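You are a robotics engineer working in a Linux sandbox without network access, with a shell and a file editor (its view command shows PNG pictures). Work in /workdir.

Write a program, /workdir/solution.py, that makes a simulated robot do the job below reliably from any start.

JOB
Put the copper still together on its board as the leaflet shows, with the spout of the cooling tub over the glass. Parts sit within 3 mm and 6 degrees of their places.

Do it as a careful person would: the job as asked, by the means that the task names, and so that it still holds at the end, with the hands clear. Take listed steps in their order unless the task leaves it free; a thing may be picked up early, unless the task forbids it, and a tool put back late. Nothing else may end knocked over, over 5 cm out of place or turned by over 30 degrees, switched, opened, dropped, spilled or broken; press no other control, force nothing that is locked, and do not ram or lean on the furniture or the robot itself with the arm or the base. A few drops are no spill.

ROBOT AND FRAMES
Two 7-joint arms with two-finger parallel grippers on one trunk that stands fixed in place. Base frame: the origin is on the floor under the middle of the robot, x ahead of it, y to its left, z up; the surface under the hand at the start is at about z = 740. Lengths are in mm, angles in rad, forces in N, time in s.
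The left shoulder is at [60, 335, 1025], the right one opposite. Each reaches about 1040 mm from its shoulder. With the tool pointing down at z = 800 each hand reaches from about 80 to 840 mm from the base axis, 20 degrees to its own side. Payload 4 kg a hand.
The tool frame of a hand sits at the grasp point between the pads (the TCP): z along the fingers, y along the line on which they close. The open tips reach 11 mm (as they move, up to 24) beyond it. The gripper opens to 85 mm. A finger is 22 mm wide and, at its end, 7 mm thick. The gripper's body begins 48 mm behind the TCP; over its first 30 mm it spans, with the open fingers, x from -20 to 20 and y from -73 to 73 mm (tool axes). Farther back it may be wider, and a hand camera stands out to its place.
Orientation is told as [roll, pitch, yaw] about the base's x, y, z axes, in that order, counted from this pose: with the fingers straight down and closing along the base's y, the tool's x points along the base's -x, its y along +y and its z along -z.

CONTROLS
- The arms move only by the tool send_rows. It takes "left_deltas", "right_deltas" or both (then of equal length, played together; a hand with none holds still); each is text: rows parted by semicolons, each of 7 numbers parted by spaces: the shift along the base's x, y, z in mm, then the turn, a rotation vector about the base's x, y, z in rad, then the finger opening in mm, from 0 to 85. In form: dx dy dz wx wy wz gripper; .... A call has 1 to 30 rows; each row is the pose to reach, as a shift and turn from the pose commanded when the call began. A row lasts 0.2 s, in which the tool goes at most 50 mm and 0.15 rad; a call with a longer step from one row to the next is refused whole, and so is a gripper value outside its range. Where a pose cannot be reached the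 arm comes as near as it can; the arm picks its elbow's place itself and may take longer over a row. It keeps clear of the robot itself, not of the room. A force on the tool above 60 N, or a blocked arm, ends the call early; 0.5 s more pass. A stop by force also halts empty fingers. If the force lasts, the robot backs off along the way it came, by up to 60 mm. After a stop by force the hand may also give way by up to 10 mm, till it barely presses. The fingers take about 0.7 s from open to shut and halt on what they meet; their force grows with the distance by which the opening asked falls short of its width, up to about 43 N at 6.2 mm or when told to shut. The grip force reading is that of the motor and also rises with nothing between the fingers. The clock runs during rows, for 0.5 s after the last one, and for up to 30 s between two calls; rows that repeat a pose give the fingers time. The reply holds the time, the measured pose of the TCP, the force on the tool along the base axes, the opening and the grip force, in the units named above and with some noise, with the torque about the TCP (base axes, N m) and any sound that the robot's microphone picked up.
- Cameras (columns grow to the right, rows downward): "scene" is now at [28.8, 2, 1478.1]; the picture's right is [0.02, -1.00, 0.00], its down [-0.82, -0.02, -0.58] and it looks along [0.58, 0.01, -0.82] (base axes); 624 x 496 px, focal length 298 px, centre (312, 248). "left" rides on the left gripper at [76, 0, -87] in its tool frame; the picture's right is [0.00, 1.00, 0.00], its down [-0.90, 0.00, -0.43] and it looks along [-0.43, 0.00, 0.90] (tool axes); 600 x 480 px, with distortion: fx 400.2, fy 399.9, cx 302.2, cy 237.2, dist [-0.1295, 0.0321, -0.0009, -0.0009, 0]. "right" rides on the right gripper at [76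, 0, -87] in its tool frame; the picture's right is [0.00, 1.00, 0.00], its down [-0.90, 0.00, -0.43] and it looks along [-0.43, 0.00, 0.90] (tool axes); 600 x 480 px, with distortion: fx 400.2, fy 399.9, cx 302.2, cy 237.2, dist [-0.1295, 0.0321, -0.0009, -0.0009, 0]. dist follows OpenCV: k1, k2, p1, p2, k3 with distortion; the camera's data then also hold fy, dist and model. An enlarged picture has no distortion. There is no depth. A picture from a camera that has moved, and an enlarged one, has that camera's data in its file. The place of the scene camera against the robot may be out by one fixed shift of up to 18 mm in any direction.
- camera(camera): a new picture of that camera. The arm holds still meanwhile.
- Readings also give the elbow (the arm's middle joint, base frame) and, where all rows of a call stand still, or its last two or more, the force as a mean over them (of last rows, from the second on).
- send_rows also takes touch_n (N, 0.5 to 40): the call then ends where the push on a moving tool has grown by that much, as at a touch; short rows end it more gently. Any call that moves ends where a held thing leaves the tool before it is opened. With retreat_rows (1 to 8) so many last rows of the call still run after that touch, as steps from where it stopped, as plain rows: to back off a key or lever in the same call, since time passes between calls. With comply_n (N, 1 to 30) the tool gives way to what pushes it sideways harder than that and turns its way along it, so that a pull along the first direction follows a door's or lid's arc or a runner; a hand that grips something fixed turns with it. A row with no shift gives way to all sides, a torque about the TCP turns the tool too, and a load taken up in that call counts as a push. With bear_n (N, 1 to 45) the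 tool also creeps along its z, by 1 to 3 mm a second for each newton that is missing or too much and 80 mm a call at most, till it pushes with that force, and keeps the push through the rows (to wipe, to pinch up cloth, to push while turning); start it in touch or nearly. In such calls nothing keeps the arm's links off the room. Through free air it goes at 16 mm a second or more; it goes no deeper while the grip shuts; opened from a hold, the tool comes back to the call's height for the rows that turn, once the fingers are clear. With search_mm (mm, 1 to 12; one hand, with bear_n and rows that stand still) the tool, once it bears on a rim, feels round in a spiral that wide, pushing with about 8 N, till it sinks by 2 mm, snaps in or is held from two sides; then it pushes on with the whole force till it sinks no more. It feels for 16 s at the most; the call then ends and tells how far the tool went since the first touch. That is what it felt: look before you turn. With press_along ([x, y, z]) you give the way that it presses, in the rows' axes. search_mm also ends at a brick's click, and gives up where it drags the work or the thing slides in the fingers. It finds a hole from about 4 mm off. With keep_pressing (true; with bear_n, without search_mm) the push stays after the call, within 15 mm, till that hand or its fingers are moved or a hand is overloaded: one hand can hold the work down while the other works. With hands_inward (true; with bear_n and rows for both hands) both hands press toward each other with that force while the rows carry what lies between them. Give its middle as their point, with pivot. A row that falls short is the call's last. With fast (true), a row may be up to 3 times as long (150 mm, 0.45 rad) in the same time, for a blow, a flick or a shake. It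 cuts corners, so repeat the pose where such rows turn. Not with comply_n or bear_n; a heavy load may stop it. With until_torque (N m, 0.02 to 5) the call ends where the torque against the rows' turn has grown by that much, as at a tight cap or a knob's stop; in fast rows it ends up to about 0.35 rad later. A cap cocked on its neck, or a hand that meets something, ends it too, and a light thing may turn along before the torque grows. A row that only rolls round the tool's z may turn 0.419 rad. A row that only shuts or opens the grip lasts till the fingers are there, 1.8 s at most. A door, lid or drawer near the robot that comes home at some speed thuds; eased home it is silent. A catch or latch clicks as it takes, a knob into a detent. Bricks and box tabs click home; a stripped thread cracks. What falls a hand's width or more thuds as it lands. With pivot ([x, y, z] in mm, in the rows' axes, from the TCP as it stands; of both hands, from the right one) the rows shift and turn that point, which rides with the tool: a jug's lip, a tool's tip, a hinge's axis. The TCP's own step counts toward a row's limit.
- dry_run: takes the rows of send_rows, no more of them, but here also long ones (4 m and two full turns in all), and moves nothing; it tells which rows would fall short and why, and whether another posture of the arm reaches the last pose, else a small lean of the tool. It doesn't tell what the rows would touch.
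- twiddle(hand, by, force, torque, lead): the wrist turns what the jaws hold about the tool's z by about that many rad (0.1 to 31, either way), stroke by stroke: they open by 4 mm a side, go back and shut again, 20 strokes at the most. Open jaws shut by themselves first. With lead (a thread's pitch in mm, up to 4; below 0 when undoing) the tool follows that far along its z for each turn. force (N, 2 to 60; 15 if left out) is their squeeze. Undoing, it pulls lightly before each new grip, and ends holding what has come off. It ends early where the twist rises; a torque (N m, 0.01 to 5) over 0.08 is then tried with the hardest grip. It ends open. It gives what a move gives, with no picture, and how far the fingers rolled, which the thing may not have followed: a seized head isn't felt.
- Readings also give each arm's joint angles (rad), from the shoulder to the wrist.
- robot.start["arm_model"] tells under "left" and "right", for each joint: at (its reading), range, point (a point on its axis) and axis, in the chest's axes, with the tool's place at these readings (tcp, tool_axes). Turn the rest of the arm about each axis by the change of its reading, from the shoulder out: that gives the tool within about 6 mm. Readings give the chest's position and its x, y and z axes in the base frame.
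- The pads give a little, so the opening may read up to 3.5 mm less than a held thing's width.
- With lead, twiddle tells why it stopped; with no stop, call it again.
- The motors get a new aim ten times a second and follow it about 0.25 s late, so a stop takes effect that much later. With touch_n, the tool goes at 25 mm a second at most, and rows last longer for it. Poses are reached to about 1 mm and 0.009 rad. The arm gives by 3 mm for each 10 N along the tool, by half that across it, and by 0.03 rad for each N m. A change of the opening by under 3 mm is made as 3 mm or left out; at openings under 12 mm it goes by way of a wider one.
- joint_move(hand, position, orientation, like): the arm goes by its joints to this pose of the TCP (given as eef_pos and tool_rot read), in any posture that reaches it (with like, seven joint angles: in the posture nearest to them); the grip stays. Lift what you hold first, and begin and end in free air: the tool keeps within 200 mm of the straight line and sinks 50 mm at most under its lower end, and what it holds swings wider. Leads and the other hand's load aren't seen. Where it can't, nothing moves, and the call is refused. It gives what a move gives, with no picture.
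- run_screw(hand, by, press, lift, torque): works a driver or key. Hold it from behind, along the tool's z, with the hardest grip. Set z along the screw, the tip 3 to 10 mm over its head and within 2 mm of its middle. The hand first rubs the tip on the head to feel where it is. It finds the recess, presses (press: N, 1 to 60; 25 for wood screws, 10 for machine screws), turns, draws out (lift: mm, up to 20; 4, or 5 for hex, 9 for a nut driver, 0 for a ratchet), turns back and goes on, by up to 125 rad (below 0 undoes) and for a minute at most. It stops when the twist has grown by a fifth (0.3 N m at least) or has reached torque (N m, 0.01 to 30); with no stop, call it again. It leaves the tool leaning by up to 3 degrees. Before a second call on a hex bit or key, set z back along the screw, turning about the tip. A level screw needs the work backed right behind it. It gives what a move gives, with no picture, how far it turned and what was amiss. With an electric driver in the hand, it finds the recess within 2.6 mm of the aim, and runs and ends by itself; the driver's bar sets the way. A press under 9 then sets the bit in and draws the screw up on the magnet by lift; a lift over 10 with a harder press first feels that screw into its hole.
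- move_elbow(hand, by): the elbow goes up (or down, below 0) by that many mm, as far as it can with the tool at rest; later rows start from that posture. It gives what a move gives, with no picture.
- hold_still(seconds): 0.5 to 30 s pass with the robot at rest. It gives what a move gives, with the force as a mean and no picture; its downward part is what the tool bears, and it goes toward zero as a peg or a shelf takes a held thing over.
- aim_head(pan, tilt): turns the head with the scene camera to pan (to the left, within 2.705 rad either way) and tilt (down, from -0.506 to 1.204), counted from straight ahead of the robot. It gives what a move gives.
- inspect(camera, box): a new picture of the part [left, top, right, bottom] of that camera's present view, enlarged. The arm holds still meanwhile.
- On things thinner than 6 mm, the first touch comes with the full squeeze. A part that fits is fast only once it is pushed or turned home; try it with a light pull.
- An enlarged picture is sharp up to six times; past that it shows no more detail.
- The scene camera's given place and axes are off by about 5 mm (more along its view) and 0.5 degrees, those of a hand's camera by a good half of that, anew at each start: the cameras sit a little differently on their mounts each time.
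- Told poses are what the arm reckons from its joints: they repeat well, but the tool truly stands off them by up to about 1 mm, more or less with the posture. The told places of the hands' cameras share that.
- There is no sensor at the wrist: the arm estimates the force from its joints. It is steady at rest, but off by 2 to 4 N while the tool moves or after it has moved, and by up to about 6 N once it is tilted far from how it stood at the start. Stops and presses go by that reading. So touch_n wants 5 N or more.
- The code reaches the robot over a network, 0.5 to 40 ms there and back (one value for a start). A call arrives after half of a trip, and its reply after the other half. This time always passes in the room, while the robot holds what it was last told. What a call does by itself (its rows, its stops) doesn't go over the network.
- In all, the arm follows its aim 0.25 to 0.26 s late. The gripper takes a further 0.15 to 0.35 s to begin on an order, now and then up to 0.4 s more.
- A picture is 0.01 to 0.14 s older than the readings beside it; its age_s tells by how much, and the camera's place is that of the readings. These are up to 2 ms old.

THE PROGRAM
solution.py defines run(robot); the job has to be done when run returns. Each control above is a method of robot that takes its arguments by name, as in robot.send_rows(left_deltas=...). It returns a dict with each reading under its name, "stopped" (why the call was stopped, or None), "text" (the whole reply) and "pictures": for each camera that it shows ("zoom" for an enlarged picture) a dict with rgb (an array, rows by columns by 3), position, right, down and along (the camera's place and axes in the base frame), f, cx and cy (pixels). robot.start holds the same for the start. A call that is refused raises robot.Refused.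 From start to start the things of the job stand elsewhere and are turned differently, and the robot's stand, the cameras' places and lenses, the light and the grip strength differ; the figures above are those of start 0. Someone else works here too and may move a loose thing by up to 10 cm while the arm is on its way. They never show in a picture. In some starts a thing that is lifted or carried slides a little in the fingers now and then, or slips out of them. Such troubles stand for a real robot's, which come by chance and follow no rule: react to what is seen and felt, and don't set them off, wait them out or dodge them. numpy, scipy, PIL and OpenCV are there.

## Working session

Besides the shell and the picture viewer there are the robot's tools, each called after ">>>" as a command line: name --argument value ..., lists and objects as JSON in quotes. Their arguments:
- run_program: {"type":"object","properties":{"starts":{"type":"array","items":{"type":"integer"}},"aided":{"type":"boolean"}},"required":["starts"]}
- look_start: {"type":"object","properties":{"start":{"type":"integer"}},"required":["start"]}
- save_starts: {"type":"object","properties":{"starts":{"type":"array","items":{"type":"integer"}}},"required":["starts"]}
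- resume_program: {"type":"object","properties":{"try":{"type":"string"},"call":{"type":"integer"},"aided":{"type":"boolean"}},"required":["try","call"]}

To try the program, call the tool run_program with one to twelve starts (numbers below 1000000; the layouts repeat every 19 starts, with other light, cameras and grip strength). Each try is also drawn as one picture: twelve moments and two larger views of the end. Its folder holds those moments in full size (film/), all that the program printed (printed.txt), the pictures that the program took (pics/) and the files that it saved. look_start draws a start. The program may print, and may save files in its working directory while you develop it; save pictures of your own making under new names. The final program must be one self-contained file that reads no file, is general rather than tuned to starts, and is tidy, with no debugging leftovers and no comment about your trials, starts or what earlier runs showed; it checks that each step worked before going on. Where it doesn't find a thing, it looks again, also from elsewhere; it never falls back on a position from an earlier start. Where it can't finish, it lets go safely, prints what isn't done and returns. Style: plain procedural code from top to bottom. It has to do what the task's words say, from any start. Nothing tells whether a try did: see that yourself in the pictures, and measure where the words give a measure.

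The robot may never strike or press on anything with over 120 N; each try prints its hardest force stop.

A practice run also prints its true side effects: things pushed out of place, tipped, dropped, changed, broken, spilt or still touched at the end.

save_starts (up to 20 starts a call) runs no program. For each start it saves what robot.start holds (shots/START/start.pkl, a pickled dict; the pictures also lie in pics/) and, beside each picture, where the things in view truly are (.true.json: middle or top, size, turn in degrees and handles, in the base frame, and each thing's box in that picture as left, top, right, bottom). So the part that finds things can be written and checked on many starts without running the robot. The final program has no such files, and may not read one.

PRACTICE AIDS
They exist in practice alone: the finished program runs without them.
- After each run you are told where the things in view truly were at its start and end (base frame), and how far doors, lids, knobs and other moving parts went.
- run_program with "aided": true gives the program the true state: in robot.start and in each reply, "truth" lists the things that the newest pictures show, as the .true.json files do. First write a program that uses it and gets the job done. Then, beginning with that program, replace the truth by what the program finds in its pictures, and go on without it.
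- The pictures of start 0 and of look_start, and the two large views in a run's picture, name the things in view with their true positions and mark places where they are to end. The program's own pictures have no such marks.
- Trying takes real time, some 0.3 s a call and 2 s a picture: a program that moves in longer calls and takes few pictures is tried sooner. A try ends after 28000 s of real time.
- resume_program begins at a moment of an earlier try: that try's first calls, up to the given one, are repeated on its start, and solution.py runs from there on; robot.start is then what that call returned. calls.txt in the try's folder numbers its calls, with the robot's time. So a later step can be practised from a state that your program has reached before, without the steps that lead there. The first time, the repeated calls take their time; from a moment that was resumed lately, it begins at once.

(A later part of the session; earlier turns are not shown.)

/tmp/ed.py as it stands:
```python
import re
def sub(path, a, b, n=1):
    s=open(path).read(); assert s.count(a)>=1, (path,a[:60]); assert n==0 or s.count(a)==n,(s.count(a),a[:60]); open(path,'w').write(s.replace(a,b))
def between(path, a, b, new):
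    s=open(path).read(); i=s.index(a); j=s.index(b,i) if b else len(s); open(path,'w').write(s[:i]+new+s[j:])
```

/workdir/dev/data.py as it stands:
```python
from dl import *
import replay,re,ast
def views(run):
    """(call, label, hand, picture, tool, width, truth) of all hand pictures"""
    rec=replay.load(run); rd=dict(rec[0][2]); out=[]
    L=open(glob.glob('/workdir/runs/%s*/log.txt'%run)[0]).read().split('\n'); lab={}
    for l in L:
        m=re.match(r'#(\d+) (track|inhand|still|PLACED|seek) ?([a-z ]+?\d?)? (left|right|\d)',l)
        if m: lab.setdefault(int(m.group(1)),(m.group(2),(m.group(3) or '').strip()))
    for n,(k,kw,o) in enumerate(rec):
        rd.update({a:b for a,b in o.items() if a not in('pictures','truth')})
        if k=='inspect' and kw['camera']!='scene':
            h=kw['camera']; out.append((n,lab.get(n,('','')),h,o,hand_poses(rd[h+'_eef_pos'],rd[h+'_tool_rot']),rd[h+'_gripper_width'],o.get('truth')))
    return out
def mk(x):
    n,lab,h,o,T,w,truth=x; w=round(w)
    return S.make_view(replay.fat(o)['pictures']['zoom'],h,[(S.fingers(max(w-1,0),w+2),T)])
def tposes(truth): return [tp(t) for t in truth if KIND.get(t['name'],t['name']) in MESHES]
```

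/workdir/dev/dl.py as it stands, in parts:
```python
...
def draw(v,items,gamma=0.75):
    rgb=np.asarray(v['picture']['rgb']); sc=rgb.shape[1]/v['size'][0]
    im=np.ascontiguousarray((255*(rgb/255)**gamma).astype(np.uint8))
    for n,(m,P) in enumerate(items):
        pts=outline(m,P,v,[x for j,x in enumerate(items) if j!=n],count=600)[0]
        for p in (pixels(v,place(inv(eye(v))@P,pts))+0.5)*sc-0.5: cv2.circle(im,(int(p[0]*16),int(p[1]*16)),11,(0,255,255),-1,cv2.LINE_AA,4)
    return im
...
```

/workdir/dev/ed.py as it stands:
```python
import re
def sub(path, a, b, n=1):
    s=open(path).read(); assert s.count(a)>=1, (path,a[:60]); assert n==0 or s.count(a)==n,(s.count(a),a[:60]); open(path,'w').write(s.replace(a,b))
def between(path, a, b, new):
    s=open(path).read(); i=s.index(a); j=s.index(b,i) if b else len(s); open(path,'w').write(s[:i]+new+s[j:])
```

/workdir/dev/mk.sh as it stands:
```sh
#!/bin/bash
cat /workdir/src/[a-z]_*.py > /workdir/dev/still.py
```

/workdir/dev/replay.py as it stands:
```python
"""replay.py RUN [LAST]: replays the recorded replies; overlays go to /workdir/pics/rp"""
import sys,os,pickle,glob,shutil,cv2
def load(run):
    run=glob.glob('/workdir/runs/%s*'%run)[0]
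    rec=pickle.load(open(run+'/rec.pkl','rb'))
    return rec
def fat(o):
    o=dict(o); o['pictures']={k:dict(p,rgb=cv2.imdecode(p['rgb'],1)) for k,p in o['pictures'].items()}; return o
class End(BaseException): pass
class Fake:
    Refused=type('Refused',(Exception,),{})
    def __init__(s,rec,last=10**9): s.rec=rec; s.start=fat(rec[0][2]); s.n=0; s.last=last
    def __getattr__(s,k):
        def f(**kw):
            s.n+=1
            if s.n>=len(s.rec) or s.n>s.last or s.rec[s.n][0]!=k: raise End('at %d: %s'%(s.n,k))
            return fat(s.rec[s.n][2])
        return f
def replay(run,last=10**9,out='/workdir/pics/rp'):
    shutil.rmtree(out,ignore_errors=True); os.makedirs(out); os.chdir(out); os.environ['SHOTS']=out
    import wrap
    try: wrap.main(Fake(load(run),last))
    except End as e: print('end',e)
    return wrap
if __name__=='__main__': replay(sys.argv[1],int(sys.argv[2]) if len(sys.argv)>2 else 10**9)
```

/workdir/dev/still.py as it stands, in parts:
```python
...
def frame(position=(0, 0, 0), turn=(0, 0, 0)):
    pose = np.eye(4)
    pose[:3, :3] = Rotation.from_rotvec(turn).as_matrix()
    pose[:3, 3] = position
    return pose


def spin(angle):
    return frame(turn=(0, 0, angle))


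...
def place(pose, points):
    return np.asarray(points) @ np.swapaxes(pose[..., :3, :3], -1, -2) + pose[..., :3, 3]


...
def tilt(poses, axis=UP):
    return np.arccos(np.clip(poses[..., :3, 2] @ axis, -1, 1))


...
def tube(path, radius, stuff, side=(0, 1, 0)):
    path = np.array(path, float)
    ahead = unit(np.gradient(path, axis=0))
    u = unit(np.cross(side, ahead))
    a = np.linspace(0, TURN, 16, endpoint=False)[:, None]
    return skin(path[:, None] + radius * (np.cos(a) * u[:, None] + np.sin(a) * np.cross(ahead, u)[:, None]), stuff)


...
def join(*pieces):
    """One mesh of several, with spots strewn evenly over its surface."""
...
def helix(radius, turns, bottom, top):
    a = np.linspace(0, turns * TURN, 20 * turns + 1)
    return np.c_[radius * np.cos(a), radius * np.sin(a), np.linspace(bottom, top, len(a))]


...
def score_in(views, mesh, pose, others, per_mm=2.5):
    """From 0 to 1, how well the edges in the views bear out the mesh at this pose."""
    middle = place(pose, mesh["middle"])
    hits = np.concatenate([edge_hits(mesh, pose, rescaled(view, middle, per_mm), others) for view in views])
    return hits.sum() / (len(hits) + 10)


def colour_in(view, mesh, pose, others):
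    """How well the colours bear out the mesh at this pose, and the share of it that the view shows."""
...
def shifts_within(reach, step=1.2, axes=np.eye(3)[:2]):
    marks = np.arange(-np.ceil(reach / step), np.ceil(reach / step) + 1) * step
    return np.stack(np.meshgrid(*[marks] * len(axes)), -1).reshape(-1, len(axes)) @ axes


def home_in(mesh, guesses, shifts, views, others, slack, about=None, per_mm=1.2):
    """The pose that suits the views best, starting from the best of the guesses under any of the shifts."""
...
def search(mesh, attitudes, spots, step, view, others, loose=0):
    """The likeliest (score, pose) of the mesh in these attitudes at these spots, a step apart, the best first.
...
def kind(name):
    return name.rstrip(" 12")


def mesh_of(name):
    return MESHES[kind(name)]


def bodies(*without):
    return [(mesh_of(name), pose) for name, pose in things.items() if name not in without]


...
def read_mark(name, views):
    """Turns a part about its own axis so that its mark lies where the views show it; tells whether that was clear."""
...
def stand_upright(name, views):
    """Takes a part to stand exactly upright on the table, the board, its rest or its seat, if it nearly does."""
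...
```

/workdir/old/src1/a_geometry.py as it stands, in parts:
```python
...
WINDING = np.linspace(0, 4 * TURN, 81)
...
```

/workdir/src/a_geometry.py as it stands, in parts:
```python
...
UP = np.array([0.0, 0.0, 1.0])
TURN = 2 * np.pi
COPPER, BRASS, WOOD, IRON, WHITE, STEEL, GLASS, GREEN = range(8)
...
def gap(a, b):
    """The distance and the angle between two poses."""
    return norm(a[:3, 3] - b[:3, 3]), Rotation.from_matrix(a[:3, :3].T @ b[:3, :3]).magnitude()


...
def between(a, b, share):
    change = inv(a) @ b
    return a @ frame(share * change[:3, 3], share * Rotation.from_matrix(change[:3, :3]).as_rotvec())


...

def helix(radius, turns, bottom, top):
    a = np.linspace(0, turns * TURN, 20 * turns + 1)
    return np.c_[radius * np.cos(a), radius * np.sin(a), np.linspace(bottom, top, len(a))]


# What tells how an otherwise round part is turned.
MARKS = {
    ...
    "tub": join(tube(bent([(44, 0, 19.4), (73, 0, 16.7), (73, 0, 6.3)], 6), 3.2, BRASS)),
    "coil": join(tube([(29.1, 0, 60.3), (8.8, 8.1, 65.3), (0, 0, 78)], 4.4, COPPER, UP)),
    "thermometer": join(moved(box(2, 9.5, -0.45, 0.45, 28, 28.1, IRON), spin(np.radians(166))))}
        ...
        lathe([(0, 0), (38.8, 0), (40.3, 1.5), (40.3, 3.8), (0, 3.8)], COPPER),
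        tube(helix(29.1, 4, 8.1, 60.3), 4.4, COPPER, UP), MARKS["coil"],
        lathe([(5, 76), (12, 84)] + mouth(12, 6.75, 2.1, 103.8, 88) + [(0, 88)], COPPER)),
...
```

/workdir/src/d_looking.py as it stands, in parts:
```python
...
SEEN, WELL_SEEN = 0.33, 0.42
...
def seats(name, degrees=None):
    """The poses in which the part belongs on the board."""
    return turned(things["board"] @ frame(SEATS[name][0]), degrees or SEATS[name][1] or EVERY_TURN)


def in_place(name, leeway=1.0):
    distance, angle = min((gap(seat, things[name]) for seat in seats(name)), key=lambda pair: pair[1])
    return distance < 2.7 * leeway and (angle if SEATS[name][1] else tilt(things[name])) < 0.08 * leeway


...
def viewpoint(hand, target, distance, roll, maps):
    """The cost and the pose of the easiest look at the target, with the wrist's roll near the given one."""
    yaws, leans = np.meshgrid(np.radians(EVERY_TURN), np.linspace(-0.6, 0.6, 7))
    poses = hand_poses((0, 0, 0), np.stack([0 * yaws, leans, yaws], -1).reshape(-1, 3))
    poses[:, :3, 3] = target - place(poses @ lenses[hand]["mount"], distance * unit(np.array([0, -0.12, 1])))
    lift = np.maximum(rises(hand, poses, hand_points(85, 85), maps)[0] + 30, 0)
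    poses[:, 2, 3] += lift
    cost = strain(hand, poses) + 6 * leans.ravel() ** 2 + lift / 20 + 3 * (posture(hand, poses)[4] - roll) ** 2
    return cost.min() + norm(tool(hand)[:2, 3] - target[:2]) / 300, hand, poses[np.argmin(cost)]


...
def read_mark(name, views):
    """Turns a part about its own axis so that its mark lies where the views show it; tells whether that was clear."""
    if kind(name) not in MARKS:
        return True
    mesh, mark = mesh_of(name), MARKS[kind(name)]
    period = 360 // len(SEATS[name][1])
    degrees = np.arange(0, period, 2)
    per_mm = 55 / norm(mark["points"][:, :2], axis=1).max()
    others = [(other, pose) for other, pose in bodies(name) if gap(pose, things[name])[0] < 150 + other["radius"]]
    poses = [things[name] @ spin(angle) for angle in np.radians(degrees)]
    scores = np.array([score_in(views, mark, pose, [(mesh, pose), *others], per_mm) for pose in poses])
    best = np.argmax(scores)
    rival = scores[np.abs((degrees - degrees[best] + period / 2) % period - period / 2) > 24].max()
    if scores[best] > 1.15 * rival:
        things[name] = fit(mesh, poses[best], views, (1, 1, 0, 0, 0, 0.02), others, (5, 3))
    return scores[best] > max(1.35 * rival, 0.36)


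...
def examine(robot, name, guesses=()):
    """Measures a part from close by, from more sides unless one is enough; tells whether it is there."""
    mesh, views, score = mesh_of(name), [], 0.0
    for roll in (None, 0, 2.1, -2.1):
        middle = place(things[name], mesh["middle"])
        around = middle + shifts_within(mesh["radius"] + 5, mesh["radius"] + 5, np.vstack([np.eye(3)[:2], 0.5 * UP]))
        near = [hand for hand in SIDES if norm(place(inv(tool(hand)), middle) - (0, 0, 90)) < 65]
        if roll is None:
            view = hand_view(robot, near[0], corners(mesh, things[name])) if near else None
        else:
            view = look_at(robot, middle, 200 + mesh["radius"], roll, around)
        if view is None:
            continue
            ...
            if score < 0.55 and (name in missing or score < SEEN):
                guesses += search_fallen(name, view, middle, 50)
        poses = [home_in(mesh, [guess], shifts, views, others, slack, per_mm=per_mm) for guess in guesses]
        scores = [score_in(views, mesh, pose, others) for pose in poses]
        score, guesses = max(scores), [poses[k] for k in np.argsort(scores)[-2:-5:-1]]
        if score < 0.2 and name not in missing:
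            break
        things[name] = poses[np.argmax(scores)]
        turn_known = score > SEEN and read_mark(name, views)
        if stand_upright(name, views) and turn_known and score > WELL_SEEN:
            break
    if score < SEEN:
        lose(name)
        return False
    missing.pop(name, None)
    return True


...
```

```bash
    for view, middle, radius in wide_views(robot, last):
        for way in ("standing", "seated", "fallen") if view else ():
            if way == "standing":
                pose = search_upright(name, view, resting_spots(SEARCHES[name][0], middle, radius, (0, 18)))
                guesses = [] if pose is None else [pose]
            elif way == "seated":
                pose = home_in(mesh, seats(name)[:1], shifts_within(3), [view], bodies(name), (2, 2, 0, 0, 0, 0.03))
                guesses = [pose] if score_in([view], mesh, pose, bodies(name)) > WELL_SEEN else []
            else:
                guesses = search_fallen(name, view, middle, radius)
            if guesses:
                things[name] = guesses[0]
                missing[name] = place(guesses[0], mesh["middle"])
                if examine(robot, name, guesses[1:]):
                    return
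                missing[name] = last
    raise Trouble("the %s is nowhere to be seen" % name)


def review(robot):
    """The parts that the head should see and does not see where they are thought to be."""
    scene, doubtful = scene_view(robot), []
    for name in SEATS:
        if name in things and colour_in(scene, mesh_of(name), things[name], bodies(name))[1] > 0.4:
            mesh, others = mesh_of(name), bodies(name)
            pose = home_in(mesh, [things[name]], shifts_within(5), [scene], others, (2, 2, 1, 0, 0, 0.02))
            if score_in([scene], mesh, pose, others) < SEEN:
                doubtful.append(name)
    return doubtful


def calibrate(robot, scene):
    """Corrects all three cameras' mounts from pictures of the board taken with the hands turned several ways."""
    board, views = MESHES["board"], []
    for hand, side in SIDES.items():
        for roll, along in zip(side * np.array([-2.1, -0.7, 0.7, 2.1]), (90, -90, 90, -90)):
            view = look_at(robot, place(things["board"], (along, 0, 18)), 260, roll, hands=[hand])
            if view and track("board", view, 10 if views else 36, (-3, -1.5, 0, 1.5, 3)):
                views.append(view)
        if views and views[-1]["camera"] == hand:
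            learn_grey([view for view in views if view["camera"] == hand])
    if not views:
        raise Trouble("the hands do not see the board")
    cameras = {hand: (3, 3, 3, 0.006, 0.006, 0.006) for hand in SIDES}
    for per_mm, spans in ((0.4, (6, 4)), (0.8, (5, 3)), (4, (5, 3, 3))):
        scaled = [rescaled(view, things["board"][:3, 3], per_mm) for view in views]
        things["board"] = fit(board, things["board"], scaled, (3, 3, 0, 0, 0, 0.02), bodies("board"), spans,
                              cameras=cameras)
    before = eye(scene)
    seen = home_in(board, [things["board"]], shifts_within(40), [scene], [], (3, 3, 0, 0, 0, 0.02))
    mounts["scene"] = inv(scene["told"]) @ things["board"] @ inv(seen) @ before
    fit(board, things["board"], [scene], np.zeros(6), spans=(6, 4, 3), cameras={"scene": [12] * 3 + [0.008] * 3})
    for name, pose in things.items():
        if name != "board":
            lens, middle = eye(scene)[:3, 3], place(pose, mesh_of(name)["middle"])
            ray = place(eye(scene) @ inv(before), middle) - lens
            things[name] = frame(lens + ray * (middle[2] - lens[2]) / ray[2] - middle) @ pose
    for name in things:
        if name not in ("board", *TALL):
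            track(name, scene, 5)


def survey(robot):
    """Finds the table and all things on it."""
    table.update(pose=frame((600, 0, TABLE)), half=np.array([600, 1200]))
    for hand in SIDES:
        rise(robot, hand, max(rest_pose(hand)[2, 3] - tool(hand)[2, 3], 0), 38)
    for pan, down in ((0.0, 0.98), (0.15, 0.9), (-0.15, 1.05)):
        readings.update(robot.aim_head(pan=pan, tilt=down))
        scene = scene_view(robot)
        if "scene" not in greys:
            learn_grey([scene])
            learn_table(scene)
        for name in [name for name in SEARCHES if name not in things]:
            pose = search_upright(name, scene, table_spots(SEARCHES[name][0]))
            if pose is not None:
                things[name] = pose
        if len(things) == len(SEARCHES):
            break
    if "board" not in things:
        raise Trouble("the board is nowhere to be seen")
    missing.update({name: things["board"][:3, 3] for name in SEATS if name not in things})
    calibrate(robot, scene)
EOF
cat > src/e_steps.py <<'EOF'


# ---------------------------------------------------------------- taking and placing

# The ways to hold each part, the best first: the width between the pads, the point between them, their slope,
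# and the turns in degrees about the part's axis that lead to such grips from one that closes along x.
ACROSS = range(0, 180, 15)
GRIPS = {
    "burner": [(45.5, (0, 0, 17), 0, ACROSS)],
    "tripod": [(8.1, (45.2, 0, 47), 0, (45, 60, 75, 165, 180, 195, 285, 300, 315)),
               (9.5, (44.5, 0, 53), 0, (60, 180, 300)), (8.8, (0, 52, 22), 0, (30, 150, 270))],
    "boiler": [(58, (0, 0, 78.5), 0, ACROSS)],
    "sieve": [(13, (0, 0, 30), 0, ACROSS)],
    "head": [(24, (0, 0, 69), 0, ACROSS)],
    "glass": [(39, (0, 0, 33), 0, ACROSS)],
    "tub": [(5.2, (45.7, 0, 70), 0.05, EVERY_TURN), (7, (45.5, 0, 81), 0.05, EVERY_TURN)],
    "coil": [(24, (0, 0, 95), 0, ACROSS)],
    "neck": [(11.5, (0, 0, 70.5), 0, (90,)), (15.8, (-49, 0, 92), 0, (0,))],
    "thermometer": [(30, (0, 0, 23), 0, ACROSS)]}


def grips(name, width, point, slope, degrees):
    """The hand's poses in the part's frame that hold it so, coming from about above as it lies, and their costs."""
    mesh = mesh_of(name)
    points = np.vstack([mesh["spots"][:1500], mesh["points"]])
    sides, slants, overlaps = np.reshape(np.meshgrid((90, -90), range(-180, 180, 10), (2, 5, 8, 12, 17)), (3, -1))
    fan = hand_poses((0, 0, 0), np.radians(np.c_[0 * sides, slants, sides]))
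    fan[:, :3, 3] = (overlaps - tip(width))[:, None] * fan[:, :3, 2]
    holds, costs = [], []
    for angle in np.radians(degrees):
        poses = spin(angle) @ frame(point, (0, slope, 0)) @ fan
        lean, skew = tilt(things[name] @ poses, -UP), (things[name] @ poses)[:, 2, 1]
        keep = (lean < 1.25) & (np.abs(skew) < 0.6)
        keep[keep] = ~fouls((points - poses[keep, None, :3, 3]) @ poses[keep, :3, :3], width)
        holds.append(poses[keep])
        costs.append((6 / overlaps + 4 * lean ** 2 + 8 * skew ** 2)[keep])
    return np.concatenate(holds), np.concatenate(costs)


def crowding(hand, poses, points, maps):
    """A cost that grows as the hand, here or on its way out, comes near to things, and is infinite at a touch."""
    near = np.maximum(rises(hand, poses, points, maps), rises(hand, backed(poses, 50), points, maps))
    near = near > -np.array([[1], [2.5], [2.5], [2.5]])
    return np.where(near[0], np.inf, 4 * near[1] + 1.5 * near[2] + 0.5 * near[3])


def ways_to_hold(name, maps):
    """Each (hand, width, poses of that hand in the part's frame, costs) in which the part can be taken or is held."""
    ways = [(hand, openings[hand], inv(pose)[None], np.zeros(1)) for hand, (_, pose) in held.items()]
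    for rank, grip in enumerate([] if held else GRIPS[kind(name)]):
        holds, costs = grips(name, *grip)
        for hand in SIDES:
            taking = things[name] @ holds
            cost = costs + 3 * rank + 0.5 * parked(hand) + strain(hand, taking) + strain(hand, backed(taking, 70))
            keep = np.isfinite(cost)
            if keep.any():
                cost[keep] += crowding(hand, taking[keep], hand_points(grip[0], grip[0] + 18), maps)
                keep = np.isfinite(cost)
                ways.append((hand, grip[0], holds[keep], cost[keep]))
    return ways


def places_on_table(name, pose):
    """Poses in which to set a part down so that it is then easier to take, and their costs.

    That is upright, or for a part that cannot stand, with its top and the right side toward the robot.
    """
    mesh, board = mesh_of(name), things["board"]
    spots = table_spots(60)
    free = height_maps([mesh["radius"] + 25], name)[0].take(map_cells(spots)) < TABLE + 3
    spots = spots[free & on_table(spots, 100)]
    far = norm(spots - board[:3, 3], axis=1) / 100 + norm(spots - pose[:3, 3], axis=1) / 200
    hinge = (1, 0, 0) if name == "neck" or tilt(pose) < 0.2 else unit(np.cross(pose[2, :3], UP))
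    best = {"neck": -90 * np.sign(board[0, 1]), "thermometer": 50}.get(name, 0)
    goals, costs = [], []
    for lean in (0, 20, -20, 45, -45, 70, -70, 90, -90, 110, 135):
        for yaw in np.radians(range(0, 360, 30)):
            attitude = lying(mesh, spin(yaw) @ frame(turn=np.radians(lean) * np.array(hinge)))
            for k in np.argsort(far)[:10]:
                goal = frame(spots[k]) @ attitude
                if np.greater(gap(goal, pose), (60, 0.7)).any():
                    goals.append(goal)
                    costs.append(far[k] + abs(lean - best) / 8 + 4 * attitude[0, 2])
    return np.reshape(goals, (-1, 4, 4)), np.array(costs)


def destinations(name, pose, set_aside):
    """Where the part may go, the best first: poses, their costs, their depth and the hand's steepest lean there."""
    if not set_aside:
        depth = SEATS[name][2]
        yield seats(name), 0, depth, 1.5 if name in RESTS else 0.55
        if name == "thermometer":
            yield seats(name, EVERY_TURN), 0, depth, 1.5
    yield *places_on_table(name, pose), 0, 1.45


def plan(name, doubt, set_aside=False):
    """Hand, width, grip, goal and depth of the easiest next move of the part; with doubt, of another easy one."""
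    pose = next((tool(hand) @ hold for hand, (_, hold) in held.items()), things.get(name))
    maps, chance = height_maps((2, 6, 12, 20), name), np.random.default_rng(doubt)
    ways = ways_to_hold(name, maps)
    for goals, goal_costs, depth, steepest in destinations(name, pose, set_aside):
        lowest, move = np.inf, None
        for hand, width, holds, costs in ways:
            some = np.argsort(costs)[:60000 // (len(goals) + 1)]
            holds, costs = holds[some], costs[some] + doubt * chance.random(len(some))
            placing = goals[:, None] @ holds
            lean = tilt(placing, -UP)
            cost = (costs + np.reshape(goal_costs + doubt * chance.random(len(goals)), (-1, 1))
                    + np.where(lean < steepest, 5 * lean ** 2, np.inf)
                    + strain(hand, placing) + strain(hand, raised(placing, depth + 30))
                    + 0.15 * np.abs(posture(hand, placing)[4] - posture(hand, pose @ holds)[4]))
            order = np.argsort(cost, None)
            for first in range(0, len(order), 200):
                i, k = np.unravel_index(order[first:first + 200], cost.shape)
                if cost[i[0], k[0]] >= lowest:
                    break
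                total = cost[i, k] + crowding(hand, placing[i, k], hand_points(width, width + 10), maps)
                if total.min() < lowest:
                    j = np.argmin(total)
                    lowest, move = total[j], (hand, width, holds[k[j]], goals[i[j]], depth)
        if move:
            return move
    raise Trouble("there is no way to move the %s" % name)


def look_in_hand(robot, hand):
    """Corrects how the held part sits in the fingers."""
    name, hold = held[hand]
    mesh, pose, others = mesh_of(name), tool(hand) @ hold, bodies()
    views = [hand_view(robot, hand, corners(mesh, pose))]
    firm = home_in(mesh, [pose], shifts_within(0), views, others, (0.3, 0.7, 0.15, 0.01, 0.002, 0.015), tool(hand))
    best, shifts = (1.12 * score_in(views, mesh, firm, others), firm), shifts_within(10, 1.2, tool(hand)[:3, ::2].T)
    pads = tool(hand) @ frame((0, 0, tip(openings[hand]) - 8))
    for degrees in (range(-6, 7, 3), range(-90, 91, 4)):
        guesses = [pads @ frame(turn=(0, angle, 0)) @ inv(pads) @ pose for angle in np.radians(degrees)]
        slid = home_in(mesh, guesses, shifts, views, others, (1, 0.7, 3, 0.02, 0.03, 0.03), tool(hand))
        best = max(best, (score_in(views, mesh, slid, others), slid), key=lambda item: item[0])
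        if best[0] > WELL_SEEN:
            break
    if best[0] < 0.28:
        raise Trouble("the %s is not seen in the fingers" % name)
    held[hand] = name, inv(tool(hand)) @ best[1]
    if np.greater(gap(held[hand][1], hold), (15, 0.15)).any():
        raise Trouble("the %s has turned in the fingers" % name)


def take(robot, name, hand, width, grip):
    mesh, planned = mesh_of(name), things[name]
    clear = tip(width) + 25 - corners(mesh, inv(grip))[:, 2].min()
    park(robot, but=hand)
    openings[hand] = width + 18
    travel(robot, hand, backed(planned @ grip, clear))
    for back, reach in ((clear, 12), (0, 4)):
        if not track(name, hand_view(robot, hand, corners(mesh, things[name])), reach):
            lose(name)
            raise Trouble("the %s is not where it was" % name)
        if np.greater(gap(things[name], planned), (8, 0.15)).any():
            raise Trouble("the %s has been moved" % name)
        follow(robot, hand, backed(things[name] @ grip, back), 10)
        if back:
            follow(robot, hand, things[name] @ grip, 5, touch_n=8)
            if gap(tool(hand), things[name] @ grip)[0] > 3:
                raise Trouble("the fingers met something on their way to the %s" % name)
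    pause(robot)
    hold = inv(tool(hand)) @ things[name]
    set_fingers(robot, hand, 0)
    if abs(readings[hand + "_gripper_width"] - width) > 3.5:
        set_fingers(robot, hand, width + 18)
        raise Trouble("the fingers missed the %s" % name)
    openings[hand], held[hand] = width, (name, hold)
    del things[name]
    rise(robot, hand, 20, 5)
    look_in_hand(robot, hand)


def let_go(robot, hand, by):
    name, hold = held.pop(hand)
    things[name] = tool(hand) @ hold
    set_fingers(robot, hand, min(openings[hand] + by, 85))
    follow(robot, hand, backed(aims[hand], 55), 10)


def set_down(robot, name, hand, goal):
    """Sets the held part down on the table, to be taken anew."""
    travel(robot, hand, raised(goal, 25) @ inv(held[hand][1]))
    follow(robot, hand, raised(aims[hand], -35), 3, touch_n=7)
    let_go(robot, hand, 24)
    lose(name)


def put_in(robot, name, hand, goal, depth):
    """Puts the held part into its seat."""
    travel(robot, hand, raised(goal, depth + 20) @ inv(held[hand][1]))
    look_in_hand(robot, hand)
    change = track_still(hand_view(robot, hand), [(mesh_of(name), tool(hand) @ held[hand][1])])
    if gap(change @ goal, goal)[0] > 8:
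        raise Trouble("the board has been moved")
    seated = change @ goal @ inv(held[hand][1])
    follow(robot, hand, raised(seated, depth + 12), 8)
    follow(robot, hand, raised(seated, depth + 4), 8)
    pause(robot)
    follow(robot, hand, raised(seated, -1.5), 2 if depth < 20 else 4, touch_n=15)
    if tool(hand)[2, 3] > seated[2, 3] + 2.5:
        send(robot, hand, np.array([aims[hand]] * 2), bear_n=14, search_mm=3, press_along=[0, 0, -1])
        aims[hand] = tool(hand)
    if abs(tool(hand)[2, 3] - seated[2, 3]) > 3.5:
        raise Trouble("the %s did not go in" % name)
    pause(robot)
    let_go(robot, hand, 10)


def back_off(robot):
    """Gets the hands clear after a step that went wrong."""
    for hand in SIDES:
        if hand in held:
            rise(robot, hand, 25, 5)
        elif not parked(hand):
            set_fingers(robot, hand, min(max(openings[hand], readings[hand + "_gripper_width"] + 10), 85))
            follow(robot, hand, backed(aims[hand], 40), 8, touch_n=15)


def take_stock(robot):
    """Takes back what is known of the parts that are no longer seen in their places."""
    for name in review(robot):
        if name not in built:
            lose(name)
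        elif SEATS[name][3] not in built:
            built.remove(name)


def advance(robot, name, doubt):
    """One move of a part toward its seat, or the look that finds it sitting there."""
    if not held:
        if name not in missing:
            examine(robot, name)
        for lost in list(missing):
            find(robot, lost)
        if in_place(name, 1 + doubt / 8):
            built.append(name)
            return
        if SEATS[name][3] in built:
            raise Trouble("the %s is under the %s" % (name, SEATS[name][3]))
        take(robot, name, *plan(name, doubt)[:3])
    hand, _, _, goal, depth = plan(name, doubt, set_aside=doubt % 5 == 4)
    if depth:
        put_in(robot, name, hand, goal, depth)
    else:
        set_down(robot, name, hand, goal)


def assemble(robot):
    ends = [seats(name)[0] for name in ("tripod 1", "tripod 2")]
    if "tripod 1" in things and "tripod 2" in things:
        things["tripod 1"], things["tripod 2"] = sorted(
            (things["tripod 1"], things["tripod 2"]), key=lambda pose: gap(pose, ends[0])[0] - gap(pose, ends[1])[0])
    turns, mishap = dict.fromkeys(SEATS, 0), None
    while len(built) < len(SEATS):
        try:
            if mishap:
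                back_off(robot)
            if isinstance(mishap, Dropped):
                take_stock(robot)
            mishap = None
            name = next(name for name in SEATS if name not in built)
            turns[name] += 1
            if turns[name] > 16:
                return
            advance(robot, name, max(turns[name] - 2, 0))
            if len(built) == len(SEATS):
                take_stock(robot)
        except (Trouble, robot.Refused) as trouble:
            print("Trying again:", trouble)
            mishap = trouble


def run(robot):
    readings.update(robot.start)
    for hand in SIDES:
        picture = robot.start["pictures"][hand]
        aims[hand], lenses[hand] = tool(hand), dict(picture, mount=inv(tool(hand)) @ told_pose(picture))
    survey(robot)
    assemble(robot)
    park(robot)
    print([name for name in SEATS if name not in built])
EOF
dev/mk.sh; cd dev; python3 -c "import still"; python3 --version; python3 -m pyflakes still.py 2>&1 | head
```

```text
Python 3.13.15
python3.13: No module named pyflakes
```

```bash
cd /workdir/dev && cat >> data.py <<'EOF'
def setup(run):
    """mounts and final truth by name from a run"""
    L=open(glob.glob('/workdir/runs/%s*/log.txt'%run)[0]).read()
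    m=ast.literal_eval(re.search(r'mounts (\{.*\}) board',L).group(1))
    for k,(p,e) in m.items():
        M=frame(p); M[:3,:3]=Rotation.from_euler('xyz',e,degrees=True).as_matrix(); S.mounts[k]=M
def set_things(truth):
    S.things.clear(); cnt={}
    for k,P in tposes(truth):
        if k in('tripod','bottle'): cnt[k]=cnt.get(k,0)+1; k='%s %d'%(k,cnt[k])
        S.things[k]=P
RUNS=['016_start38','016_start40','016_start41','017_start45','017_start46','017_start47','017_start48','017_start49','017_start51','017_start52']
EOF
cat > t12.py <<'EOF'
from data import *
import time
rng=np.random.default_rng(0)
for run in RUNS[int(sys.argv[1])::2]:
    setup(run); seen=set()
    for x in views(run):
        n,(what,name),h,o,T,w,truth=x
        if what not in('track','PLACED') or S.kind(name) not in MARKS or (what,name) in seen: continue
        seen.add((what,name)); set_things(truth); v=mk(x)
        c=[k for k in S.things if S.kind(k)==S.kind(name)]
        name=min(c,key=lambda k:norm(S.things[k][:2,3]-T[:2,3])); Q=S.things[name]; m=S.mesh_of(name)
        t0=time.time()
        g=frame((*rng.uniform(-3,3,2),0))@Q@spin(rng.uniform(0,TURN) if what=='track' else 0)
        P=home_in(m,[g],shifts_within(20),[v],S.bodies(name),(3,3,3,.05,.05,.05)); s0=score_in([v],m,P,S.bodies(name)); S.things[name]=P
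        log=[]; f=S.score_in
        S.score_in=lambda *a:(log.append(f(*a)),log[-1])[1]
        ok=S.read_mark(name,[v]); S.score_in=f
        P2=S.things[name]; up=S.stand_upright(name,[v]); P=S.things[name]; per=360//len(SEATS[name][1]); d=np.arange(0,per,2); sc=np.array(log); b=sc.argmax()
        e=np.degrees(np.arctan2(*(Q[:3,:3].T@P[:3,:3])[1::-1,0])); e=(e+per/2)%per-per/2
        print('%-12s %-6s %s #%d s0 %.2f mark %.2f rival %.2f %-5s up %-5s dz %.1f tilt %.1f yawerr %.1f'%(S.kind(name),what,run[-2:],n,s0,sc[b],sc[np.abs((d-d[b]+per/2)%per-per/2)>24].max(),ok,up,P2[2,3]-Q[2,3],np.degrees(tilt(P2)),e),'%.1fs'%(time.time()-t0))
EOF
export OMP_NUM_THREADS=1; (python3 t12.py 0 > /tmp/a.txt 2>&1 & python3 t12.py 1 > /tmp/b.txt 2>&1; wait); cat /tmp/a.txt /tmp/b.txt | sort | awk '$1!="tripod" || NR%3==0 || /False/'
```

```text
coil         PLACED 38 #368 s0 0.52 mark 0.25 rival 0.25 False up True  dz 1.2 tilt 0.2 yawerr 0.6 0.8s
coil         PLACED 41 #387 s0 0.49 mark 0.26 rival 0.19 False up True  dz 0.9 tilt 0.2 yawerr 43.5 0.9s
coil         PLACED 45 #359 s0 0.55 mark 0.21 rival 0.20 False up True  dz 1.1 tilt 0.2 yawerr 1.5 0.8s
coil         PLACED 46 #360 s0 0.57 mark 0.21 rival 0.19 False up True  dz 1.0 tilt 0.2 yawerr -0.5 0.8s
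coil         PLACED 47 #356 s0 0.47 mark 0.24 rival 0.20 False up True  dz 0.7 tilt 0.3 yawerr -4.9 0.8s
coil         PLACED 48 #350 s0 0.49 mark 0.25 rival 0.24 False up True  dz 0.8 tilt 0.2 yawerr -0.4 0.8s
coil         PLACED 51 #360 s0 0.50 mark 0.19 rival 0.18 False up True  dz 1.2 tilt 0.1 yawerr -0.5 0.7s
coil         track  38 #336 s0 0.61 mark 0.33 rival 0.30 False up True  dz -0.1 tilt 0.6 yawerr -51.7 0.4s
coil         track  41 #355 s0 0.63 mark 0.26 rival 0.24 False up True  dz 0.3 tilt 0.3 yawerr -7.1 0.4s
coil         track  45 #328 s0 0.58 mark 0.21 rival 0.21 False up True  dz 1.4 tilt 0.2 yawerr -164.9 0.5s
coil         track  46 #328 s0 0.57 mark 0.28 rival 0.25 False up True  dz 1.0 tilt 0.1 yawerr -135.4 0.4s
coil         track  47 #325 s0 0.58 mark 0.33 rival 0.29 False up True  dz -0.6 tilt 0.4 yawerr -35.4 0.5s
coil         track  48 #315 s0 0.61 mark 0.21 rival 0.17 False up True  dz -0.1 tilt 0.1 yawerr -83.9 0.5s
coil         track  51 #328 s0 0.60 mark 0.24 rival 0.24 False up True  dz 0.5 tilt 0.3 yawerr -26.3 0.4s
thermometer  PLACED 41 #458 s0 0.71 mark 0.44 rival 0.05 True  up True  dz -0.8 tilt 0.6 yawerr -0.2 0.5s
thermometer  PLACED 45 #427 s0 0.74 mark 0.52 rival 0.04 True  up True  dz -0.0 tilt 2.2 yawerr 1.9 0.4s
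thermometer  PLACED 46 #433 s0 0.66 mark 0.49 rival 0.06 True  up True  dz -1.1 tilt 1.0 yawerr -4.5 0.5s
thermometer  PLACED 47 #423 s0 0.58 mark 0.50 rival 0.05 True  up True  dz -0.3 tilt 1.4 yawerr 2.0 0.5s
thermometer  PLACED 48 #418 s0 0.74 mark 0.53 rival 0.03 True  up True  dz -0.8 tilt 2.4 yawerr 0.2 0.7s
thermometer  PLACED 51 #430 s0 0.70 mark 0.55 rival 0.04 True  up True  dz 0.3 tilt 0.2 yawerr 2.1 0.5s
thermometer  track  41 #425 s0 0.72 mark 0.51 rival 0.04 True  up True  dz 0.2 tilt 0.4 yawerr -1.3 0.3s
thermometer  track  45 #395 s0 0.77 mark 0.60 rival 0.04 True  up True  dz 0.6 tilt 0.1 yawerr -0.4 0.3s
thermometer  track  46 #395 s0 0.70 mark 0.55 rival 0.05 True  up True  dz 0.1 tilt 1.4 yawerr -2.6 0.3s
thermometer  track  47 #391 s0 0.74 mark 0.54 rival 0.05 True  up True  dz 0.2 tilt 0.2 yawerr 2.1 0.3s
thermometer  track  48 #386 s0 0.70 mark 0.57 rival 0.03 True  up True  dz -0.5 tilt 1.6 yawerr -0.3 0.3s
thermometer  track  51 #395 s0 0.71 mark 0.53 rival 0.06 True  up True  dz 0.9 tilt 0.4 yawerr 1.3 0.3s
tripod       PLACED 38 #127 s0 0.72 mark 0.52 rival 0.11 True  up True  dz 0.8 tilt 0.2 yawerr -0.1 0.4s
tripod       PLACED 40 #118 s0 0.74 mark 0.35 rival 0.05 False up True  dz 0.4 tilt 0.1 yawerr 1.0 0.3s
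tripod       PLACED 45 #124 s0 0.72 mark 0.40 rival 0.06 True  up True  dz 0.6 tilt 0.1 yawerr -0.1 0.3s
tripod       PLACED 48 #117 s0 0.75 mark 0.40 rival 0.05 True  up True  dz 0.7 tilt 0.3 yawerr 0.6 0.3s
tripod       PLACED 51 #118 s0 0.75 mark 0.32 rival 0.07 False up True  dz 0.5 tilt 0.2 yawerr 1.2 0.5s
tripod       PLACED 52 #134 s0 0.71 mark 0.43 rival 0.07 True  up True  dz 0.7 tilt 0.2 yawerr -0.2 0.4s
tripod       track  41 #95 s0 0.55 mark 0.49 rival 0.07 True  up True  dz 0.9 tilt 0.1 yawerr -1.1 0.2s
tripod       track  47 #97 s0 0.66 mark 0.54 rival 0.07 True  up True  dz 0.2 tilt 0.1 yawerr 0.8 0.2s
tripod       track  51 #91 s0 0.79 mark 0.65 rival 0.08 True  up True  dz 0.4 tilt 0.2 yawerr 0.9 0.3s
tub          PLACED 38 #332 s0 0.76 mark 0.09 rival 0.08 False up True  dz 1.0 tilt 0.4 yawerr -168.0 0.5s
tub          PLACED 41 #351 s0 0.66 mark 0.36 rival 0.12 False up True  dz 0.2 tilt 0.3 yawerr -3.2 0.6s
tub          PLACED 45 #324 s0 0.76 mark 0.44 rival 0.17 True  up True  dz 0.5 tilt 0.3 yawerr -0.4 0.6s
tub          PLACED 46 #324 s0 0.75 mark 0.30 rival 0.20 False up True  dz 0.9 tilt 0.1 yawerr -0.8 0.6s
tub          PLACED 47 #321 s0 0.73 mark 0.16 rival 0.09 False up True  dz 1.5 tilt 0.7 yawerr 31.9 0.6s
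tub          PLACED 48 #311 s0 0.74 mark 0.09 rival 0.07 False up True  dz 0.5 tilt 0.3 yawerr -172.8 0.5s
tub          PLACED 51 #324 s0 0.68 mark 0.09 rival 0.04 False up True  dz 0.8 tilt 0.2 yawerr -174.9 0.8s
tub          track  38 #300 s0 0.78 mark 0.33 rival 0.02 False up True  dz 0.9 tilt 0.1 yawerr 0.1 0.3s
tub          track  41 #319 s0 0.73 mark 0.03 rival 0.02 False up True  dz 0.3 tilt 0.0 yawerr 179.4 0.4s
tub          track  45 #293 s0 0.80 mark 0.03 rival 0.02 False up True  dz 0.6 tilt 0.2 yawerr -155.1 0.3s
tub          track  46 #292 s0 0.77 mark 0.03 rival 0.02 False up True  dz 0.8 tilt 0.1 yawerr -150.3 0.3s
tub          track  47 #290 s0 0.64 mark 0.52 rival 0.07 True  up True  dz -0.0 tilt 0.0 yawerr 1.2 0.3s
tub          track  48 #279 s0 0.75 mark 0.49 rival 0.03 True  up True  dz 0.8 tilt 0.1 yawerr 0.8 0.3s
tub          track  51 #292 s0 0.70 mark 0.50 rival 0.10 True  up True  dz 1.1 tilt 0.1 yawerr 1.5 0.4s
```

```bash
cd /workdir/dev && cat > t13.py <<'EOF'
from data import *
ims=[]
for run,calls in [('017_start45',(328,332,343)),('017_start47',(325,329,356)),('017_start48',(315,319,330))]:
    setup(run)
    for x in views(run):
        n,(what,name),h,o,T,w,truth=x
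        if n not in calls: continue
        set_things(truth); v=mk(x); m=MESHES['coil']; Q=S.things['coil']
        P=home_in(m,[Q],shifts_within(4),[v],S.bodies('coil'),(3,3,3,.05,.05,.0))
        ims.append(np.asarray(v['picture']['rgb'])); 
        ims[-1]=draw(v,[(m,P)],0.6)
W=np.vstack([np.hstack([cv2.resize(i,(520,416)) for i in ims[k:k+3]]) for k in range(0,len(ims)-2,3)])
cv2.imwrite('/workdir/pics/a.png',W[...,::-1])
EOF
python3 t13.py
```

```text
(no output)
```

View /workdir/pics/a.png

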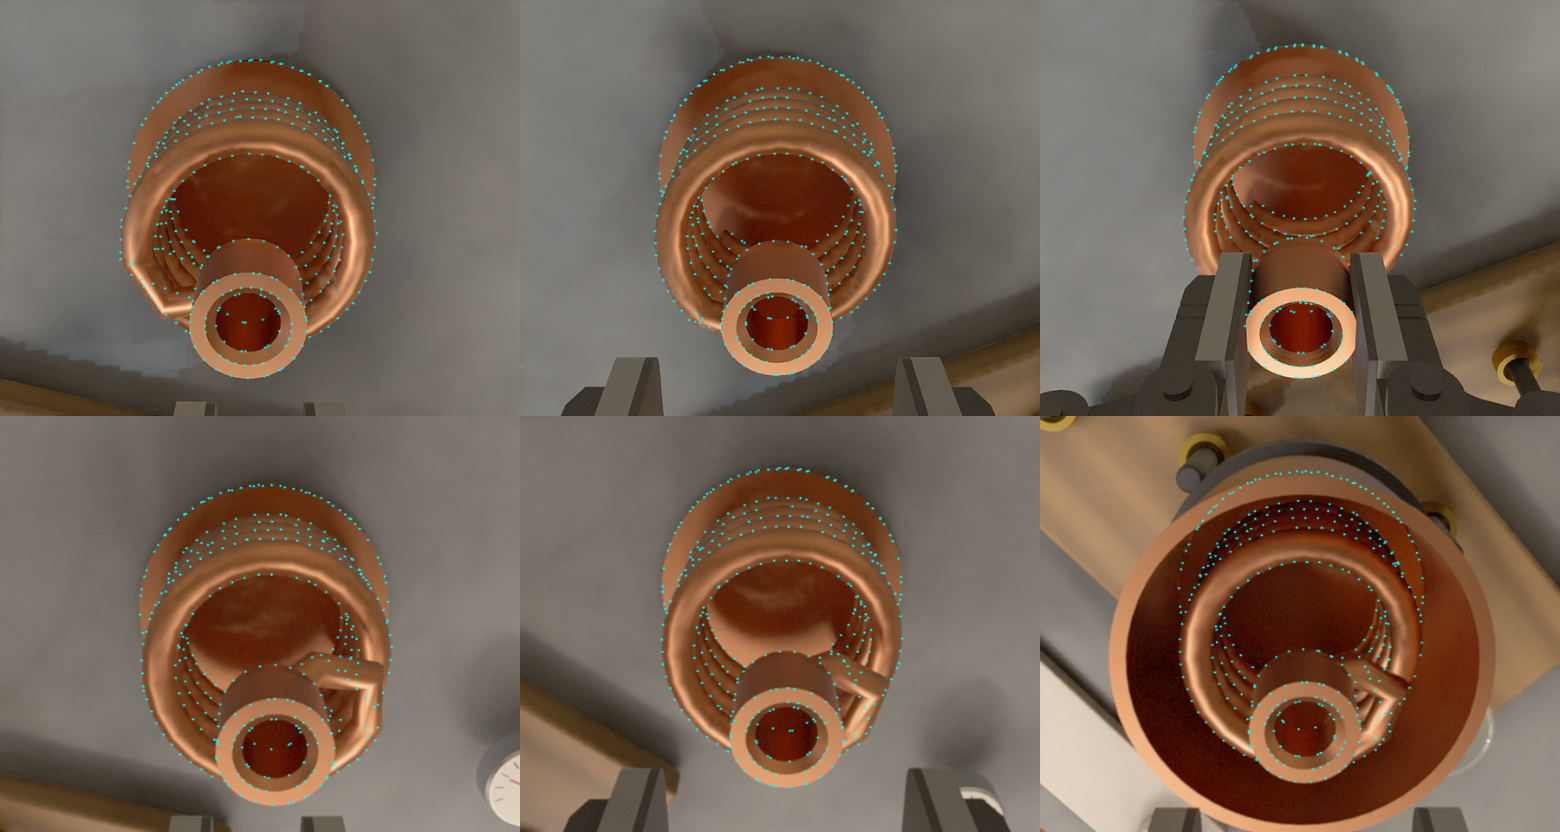

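```bash
cd /workdir/dev && cat > t13.py <<'EOF'
from data import *
H=helix(29.1,4,8.1,60.3); R=tube([(29.1, 0, 60.3), (8.8, 8.1, 65.3), (0, 0, 78)], 4.4, COPPER, UP)
marks={'riser':join(R),'q':join(tube(H[-4:],4.4,COPPER,UP),R),'top':join(tube(H[-22:],4.4,COPPER,UP),R),'all':join(tube(H,4.4,COPPER,UP),R)}
for run in RUNS[int(sys.argv[1])::2]:
    setup(run)
    xs=[x for x in views(run) if x[1][1]=='coil' and x[1][0] in('track','PLACED')]
    for x in xs[:1]+xs[-1:]:
        n,(what,name),h,o,T,w,truth=x
        set_things(truth); v=mk(x); m=MESHES['coil']; Q=S.things['coil']; oth=[b for b in S.bodies('coil') if gap(b[1],Q)[0]<100]
        P=home_in(m,[Q@spin(2.0)],shifts_within(4),[v],oth,(3,3,0,0,0,.0))@spin(-2.0)
        d=np.arange(-180,180,3); out=''
        for k,mark in marks.items():
          for pm in (3.5,):
            sc=np.array([score_in([v],mark,P@spin(a),[(m,P@spin(a))]+oth,pm) for a in np.radians(d)]); b=sc.argmax()
            out+=' | %s %4d %.2f/%.2f'%(k,d[b],sc[b],sc[np.abs((d-d[b]+180)%360-180)>24].max())
        cam=place(inv(Q),eye(v)[:3,3])
        print(run[-2:],what[:3],'cam %4.0f'%np.degrees(np.arctan2(cam[1],cam[0])),out)
EOF
export OMP_NUM_THREADS=1; (python3 t13.py 0 > /tmp/a.txt 2>&1 & python3 t13.py 1 > /tmp/b.txt 2>&1; wait); cat /tmp/a.txt /tmp/b.txt
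```

```text
38 tra cam   60  | riser -141 0.33/0.29 | q    0 0.38/0.29 | top    0 0.59/0.51 | all    0 0.54/0.46
38 PLA cam  121  | riser  -36 0.33/0.23 | q  -36 0.31/0.28 | top   15 0.37/0.33 | all    3 0.40/0.36
41 tra cam  -86  | riser  114 0.24/0.22 | q    3 0.35/0.31 | top    3 0.51/0.46 | all  -12 0.46/0.45
41 PLA cam  -31  | riser   45 0.27/0.25 | q    0 0.30/0.25 | top    3 0.41/0.34 | all    3 0.40/0.32
46 tra cam  -92  | riser   66 0.33/0.29 | q    0 0.40/0.37 | top    0 0.57/0.54 | all   -9 0.56/0.54
46 PLA cam -166  | riser   36 0.32/0.21 | q   -9 0.51/0.37 | top    6 0.53/0.46 | all    9 0.48/0.42
48 tra cam -144  | riser   24 0.23/0.21 | q    6 0.51/0.40 | top    9 0.61/0.56 | all    9 0.56/0.52
48 PLA cam   94  | riser  -63 0.32/0.24 | q    9 0.35/0.26 | top   24 0.35/0.31 | all   24 0.40/0.38
51 tra cam -109  | riser  -63 0.23/0.23 | q    3 0.42/0.32 | top    6 0.53/0.47 | all   12 0.47/0.42
51 PLA cam -161  | riser  -90 0.18/0.16 | q   -3 0.50/0.35 | top    3 0.49/0.41 | all   -6 0.40/0.35
45 tra cam  -96  | riser  -54 0.22/0.22 | q    3 0.42/0.31 | top    3 0.58/0.51 | all    0 0.54/0.48
45 PLA cam -135  | riser  -69 0.22/0.22 | q    3 0.45/0.33 | top   18 0.50/0.44 | all   24 0.49/0.41
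47 tra cam  122  | riser  -90 0.24/0.23 | q    6 0.36/0.34 | top    6 0.50/0.43 | all   12 0.47/0.43
47 PLA cam  138  | riser -141 0.23/0.21 | q  -96 0.28/0.25 | top   12 0.37/0.36 | all    9 0.38/0.32
```

```bash
cd /workdir/dev && cat > /tmp/e3.py <<'EOF'
import sys; sys.path.insert(0,'/workdir/dev')
from ed import *
A='/workdir/src/a_geometry.py'; D='/workdir/src/d_looking.py'
between(A,'def helix(','# What tells','''WINDING = np.c_[29.1 * np.cos(np.linspace(0, 4 * TURN, 81)), 29.1 * np.sin(np.linspace(0, 4 * TURN, 81)),
                np.linspace(8.1, 60.3, 81)]
''')
sub(A,'''    "coil": join(tube([(29.1, 0, 60.3), (8.8, 8.1, 65.3), (0, 0, 78)], 4.4, COPPER, UP)),''','''    "coil": join(tube(WINDING[-8:], 4.4, COPPER, UP),
                 tube([WINDING[-1], (8.8, 8.1, 65.3), (0, 0, 78)], 4.4, COPPER, UP)),''')
sub(A,'tube(helix(29.1, 4, 8.1, 60.3), 4.4','tube(WINDING[:-7], 4.4')
sub(D,'''    if scores[best] > 1.15 * rival:
''','''    if scores[best] > 0.25:
''')
sub(D,'max(1.35 * rival, 0.36)','max(2 * rival, 0.3)')
sub(D,'''        turn_known = score > SEEN and read_mark(name, views)
        if stand_upright(name, views) and turn_known and score > WELL_SEEN:
            break
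''','''        if score > SEEN:
            upright = stand_upright(name, views)
            if (turn_known or read_mark(name, views)) and upright and score > WELL_SEEN:
                break
''')
sub(D,'''    mesh, views, score = mesh_of(name), [], 0.0
''','''    mesh, views, score = mesh_of(name), [], 0.0
    turn_known = name == "coil" and name not in missing and in_place(name, 2)  # its mark is faint inside the tub
''')
sub(D,'6 * leans.ravel() ** 2','6 * (leans.ravel() + 0.2) ** 2')
EOF
python3 /tmp/e3.py; ./mk.sh; cat > t14.py <<'EOF'
from data import *
NEXT={'':['burner','tripod 1','tripod 2','glass'],'burner':['tripod 1'],'tripod 1':['boiler'],'tripod 2':['tub'],'boiler':['sieve','head'],'sieve':['head'],'tub':['coil'],'coil':['neck'],'neck':['thermometer']}
res={}
for run in RUNS[int(sys.argv[1])::2]:
    setup(run)
    for x in views(run):
        n,(what,name),h,o,T,w,truth=x
        if what=='track' and name=='board' and n%8<4: name=''
        elif what!='PLACED': continue
        set_things(truth); v=mk(x)
        if 'board' not in S.things: continue
        for k in NEXT.get(name,[])+([name] if name else []):
            m=S.mesh_of(k); Q=S.seats(k)[0]; oth=[b for b in S.bodies() if not(k==name and b[0] is m and gap(b[1],Q)[0]<10)]
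            P=home_in(m,[Q],shifts_within(4),[v],oth,(3,3,3,.05,.05,.05))
            res.setdefault((S.kind(k),k==name),[]).append((score_in([v],m,P,oth),S.colour_in(v,m,P,oth)[0]))
pickle.dump(res,open('/tmp/r%s.pkl'%sys.argv[1],'wb'))
EOF
export OMP_NUM_THREADS=1; (python3 t14.py 0 & python3 t14.py 1; wait); python3 - <<'EOF'
import pickle,numpy as np
a,b=[pickle.load(open('/tmp/r%d.pkl'%k,'rb')) for k in (0,1)]
for k in sorted(a):
    v=np.array(a[k]+b.get(k,[])); print(k,len(v),'edges',np.percentile(v[:,0],[0,50,100]).round(2),'colour',np.percentile(v[:,1],[0,50,100]).round(2))
EOF
```

```text
Traceback (most recent call last):
  File "/workdir/dev/t14.py", line 15, in <module>
    res.setdefault((S.kind(k),k==name),[]).append((score_in([v],m,P,oth),S.colour_in(v,m,P,oth)[0]))
                                                                         ~~~~~~~~~~~^^^^^^^^^^^
  File "/workdir/dev/still.py", line 546, in colour_in
    colour = tint_at(tints(view), pixels(view, place(inv(eye(view)) @ pose, spots)), stuff).mean()
                     ~~~~~^^^^^^
  File "/workdir/dev/still.py", line 471, in tints
    red, light, blue = np.moveaxis(view["level"] - greys[view["camera"]], -1, 0)
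                                                   ~~~~~^^^^^^^^^^^^^^^^
KeyError: 'left'
Traceback (most recent call last):
  File "/workdir/dev/t14.py", line 15, in <module>
    res.setdefault((S.kind(k),k==name),[]).append((score_in([v],m,P,oth),S.colour_in(v,m,P,oth)[0]))
                                                                         ~~~~~~~~~~~^^^^^^^^^^^
  File "/workdir/dev/still.py", line 546, in colour_in
    colour = tint_at(tints(view), pixels(view, place(inv(eye(view)) @ pose, spots)), stuff).mean()
                     ~~~~~^^^^^^
  File "/workdir/dev/still.py", line 471, in tints
    red, light, blue = np.moveaxis(view["level"] - greys[view["camera"]], -1, 0)
                                                   ~~~~~^^^^^^^^^^^^^^^^
KeyError: 'left'
Traceback (most recent call last):
  File "<stdin>", line 2, in <module>
FileNotFoundError: [Errno 2] No such file or directory: '/tmp/r0.pkl'
```

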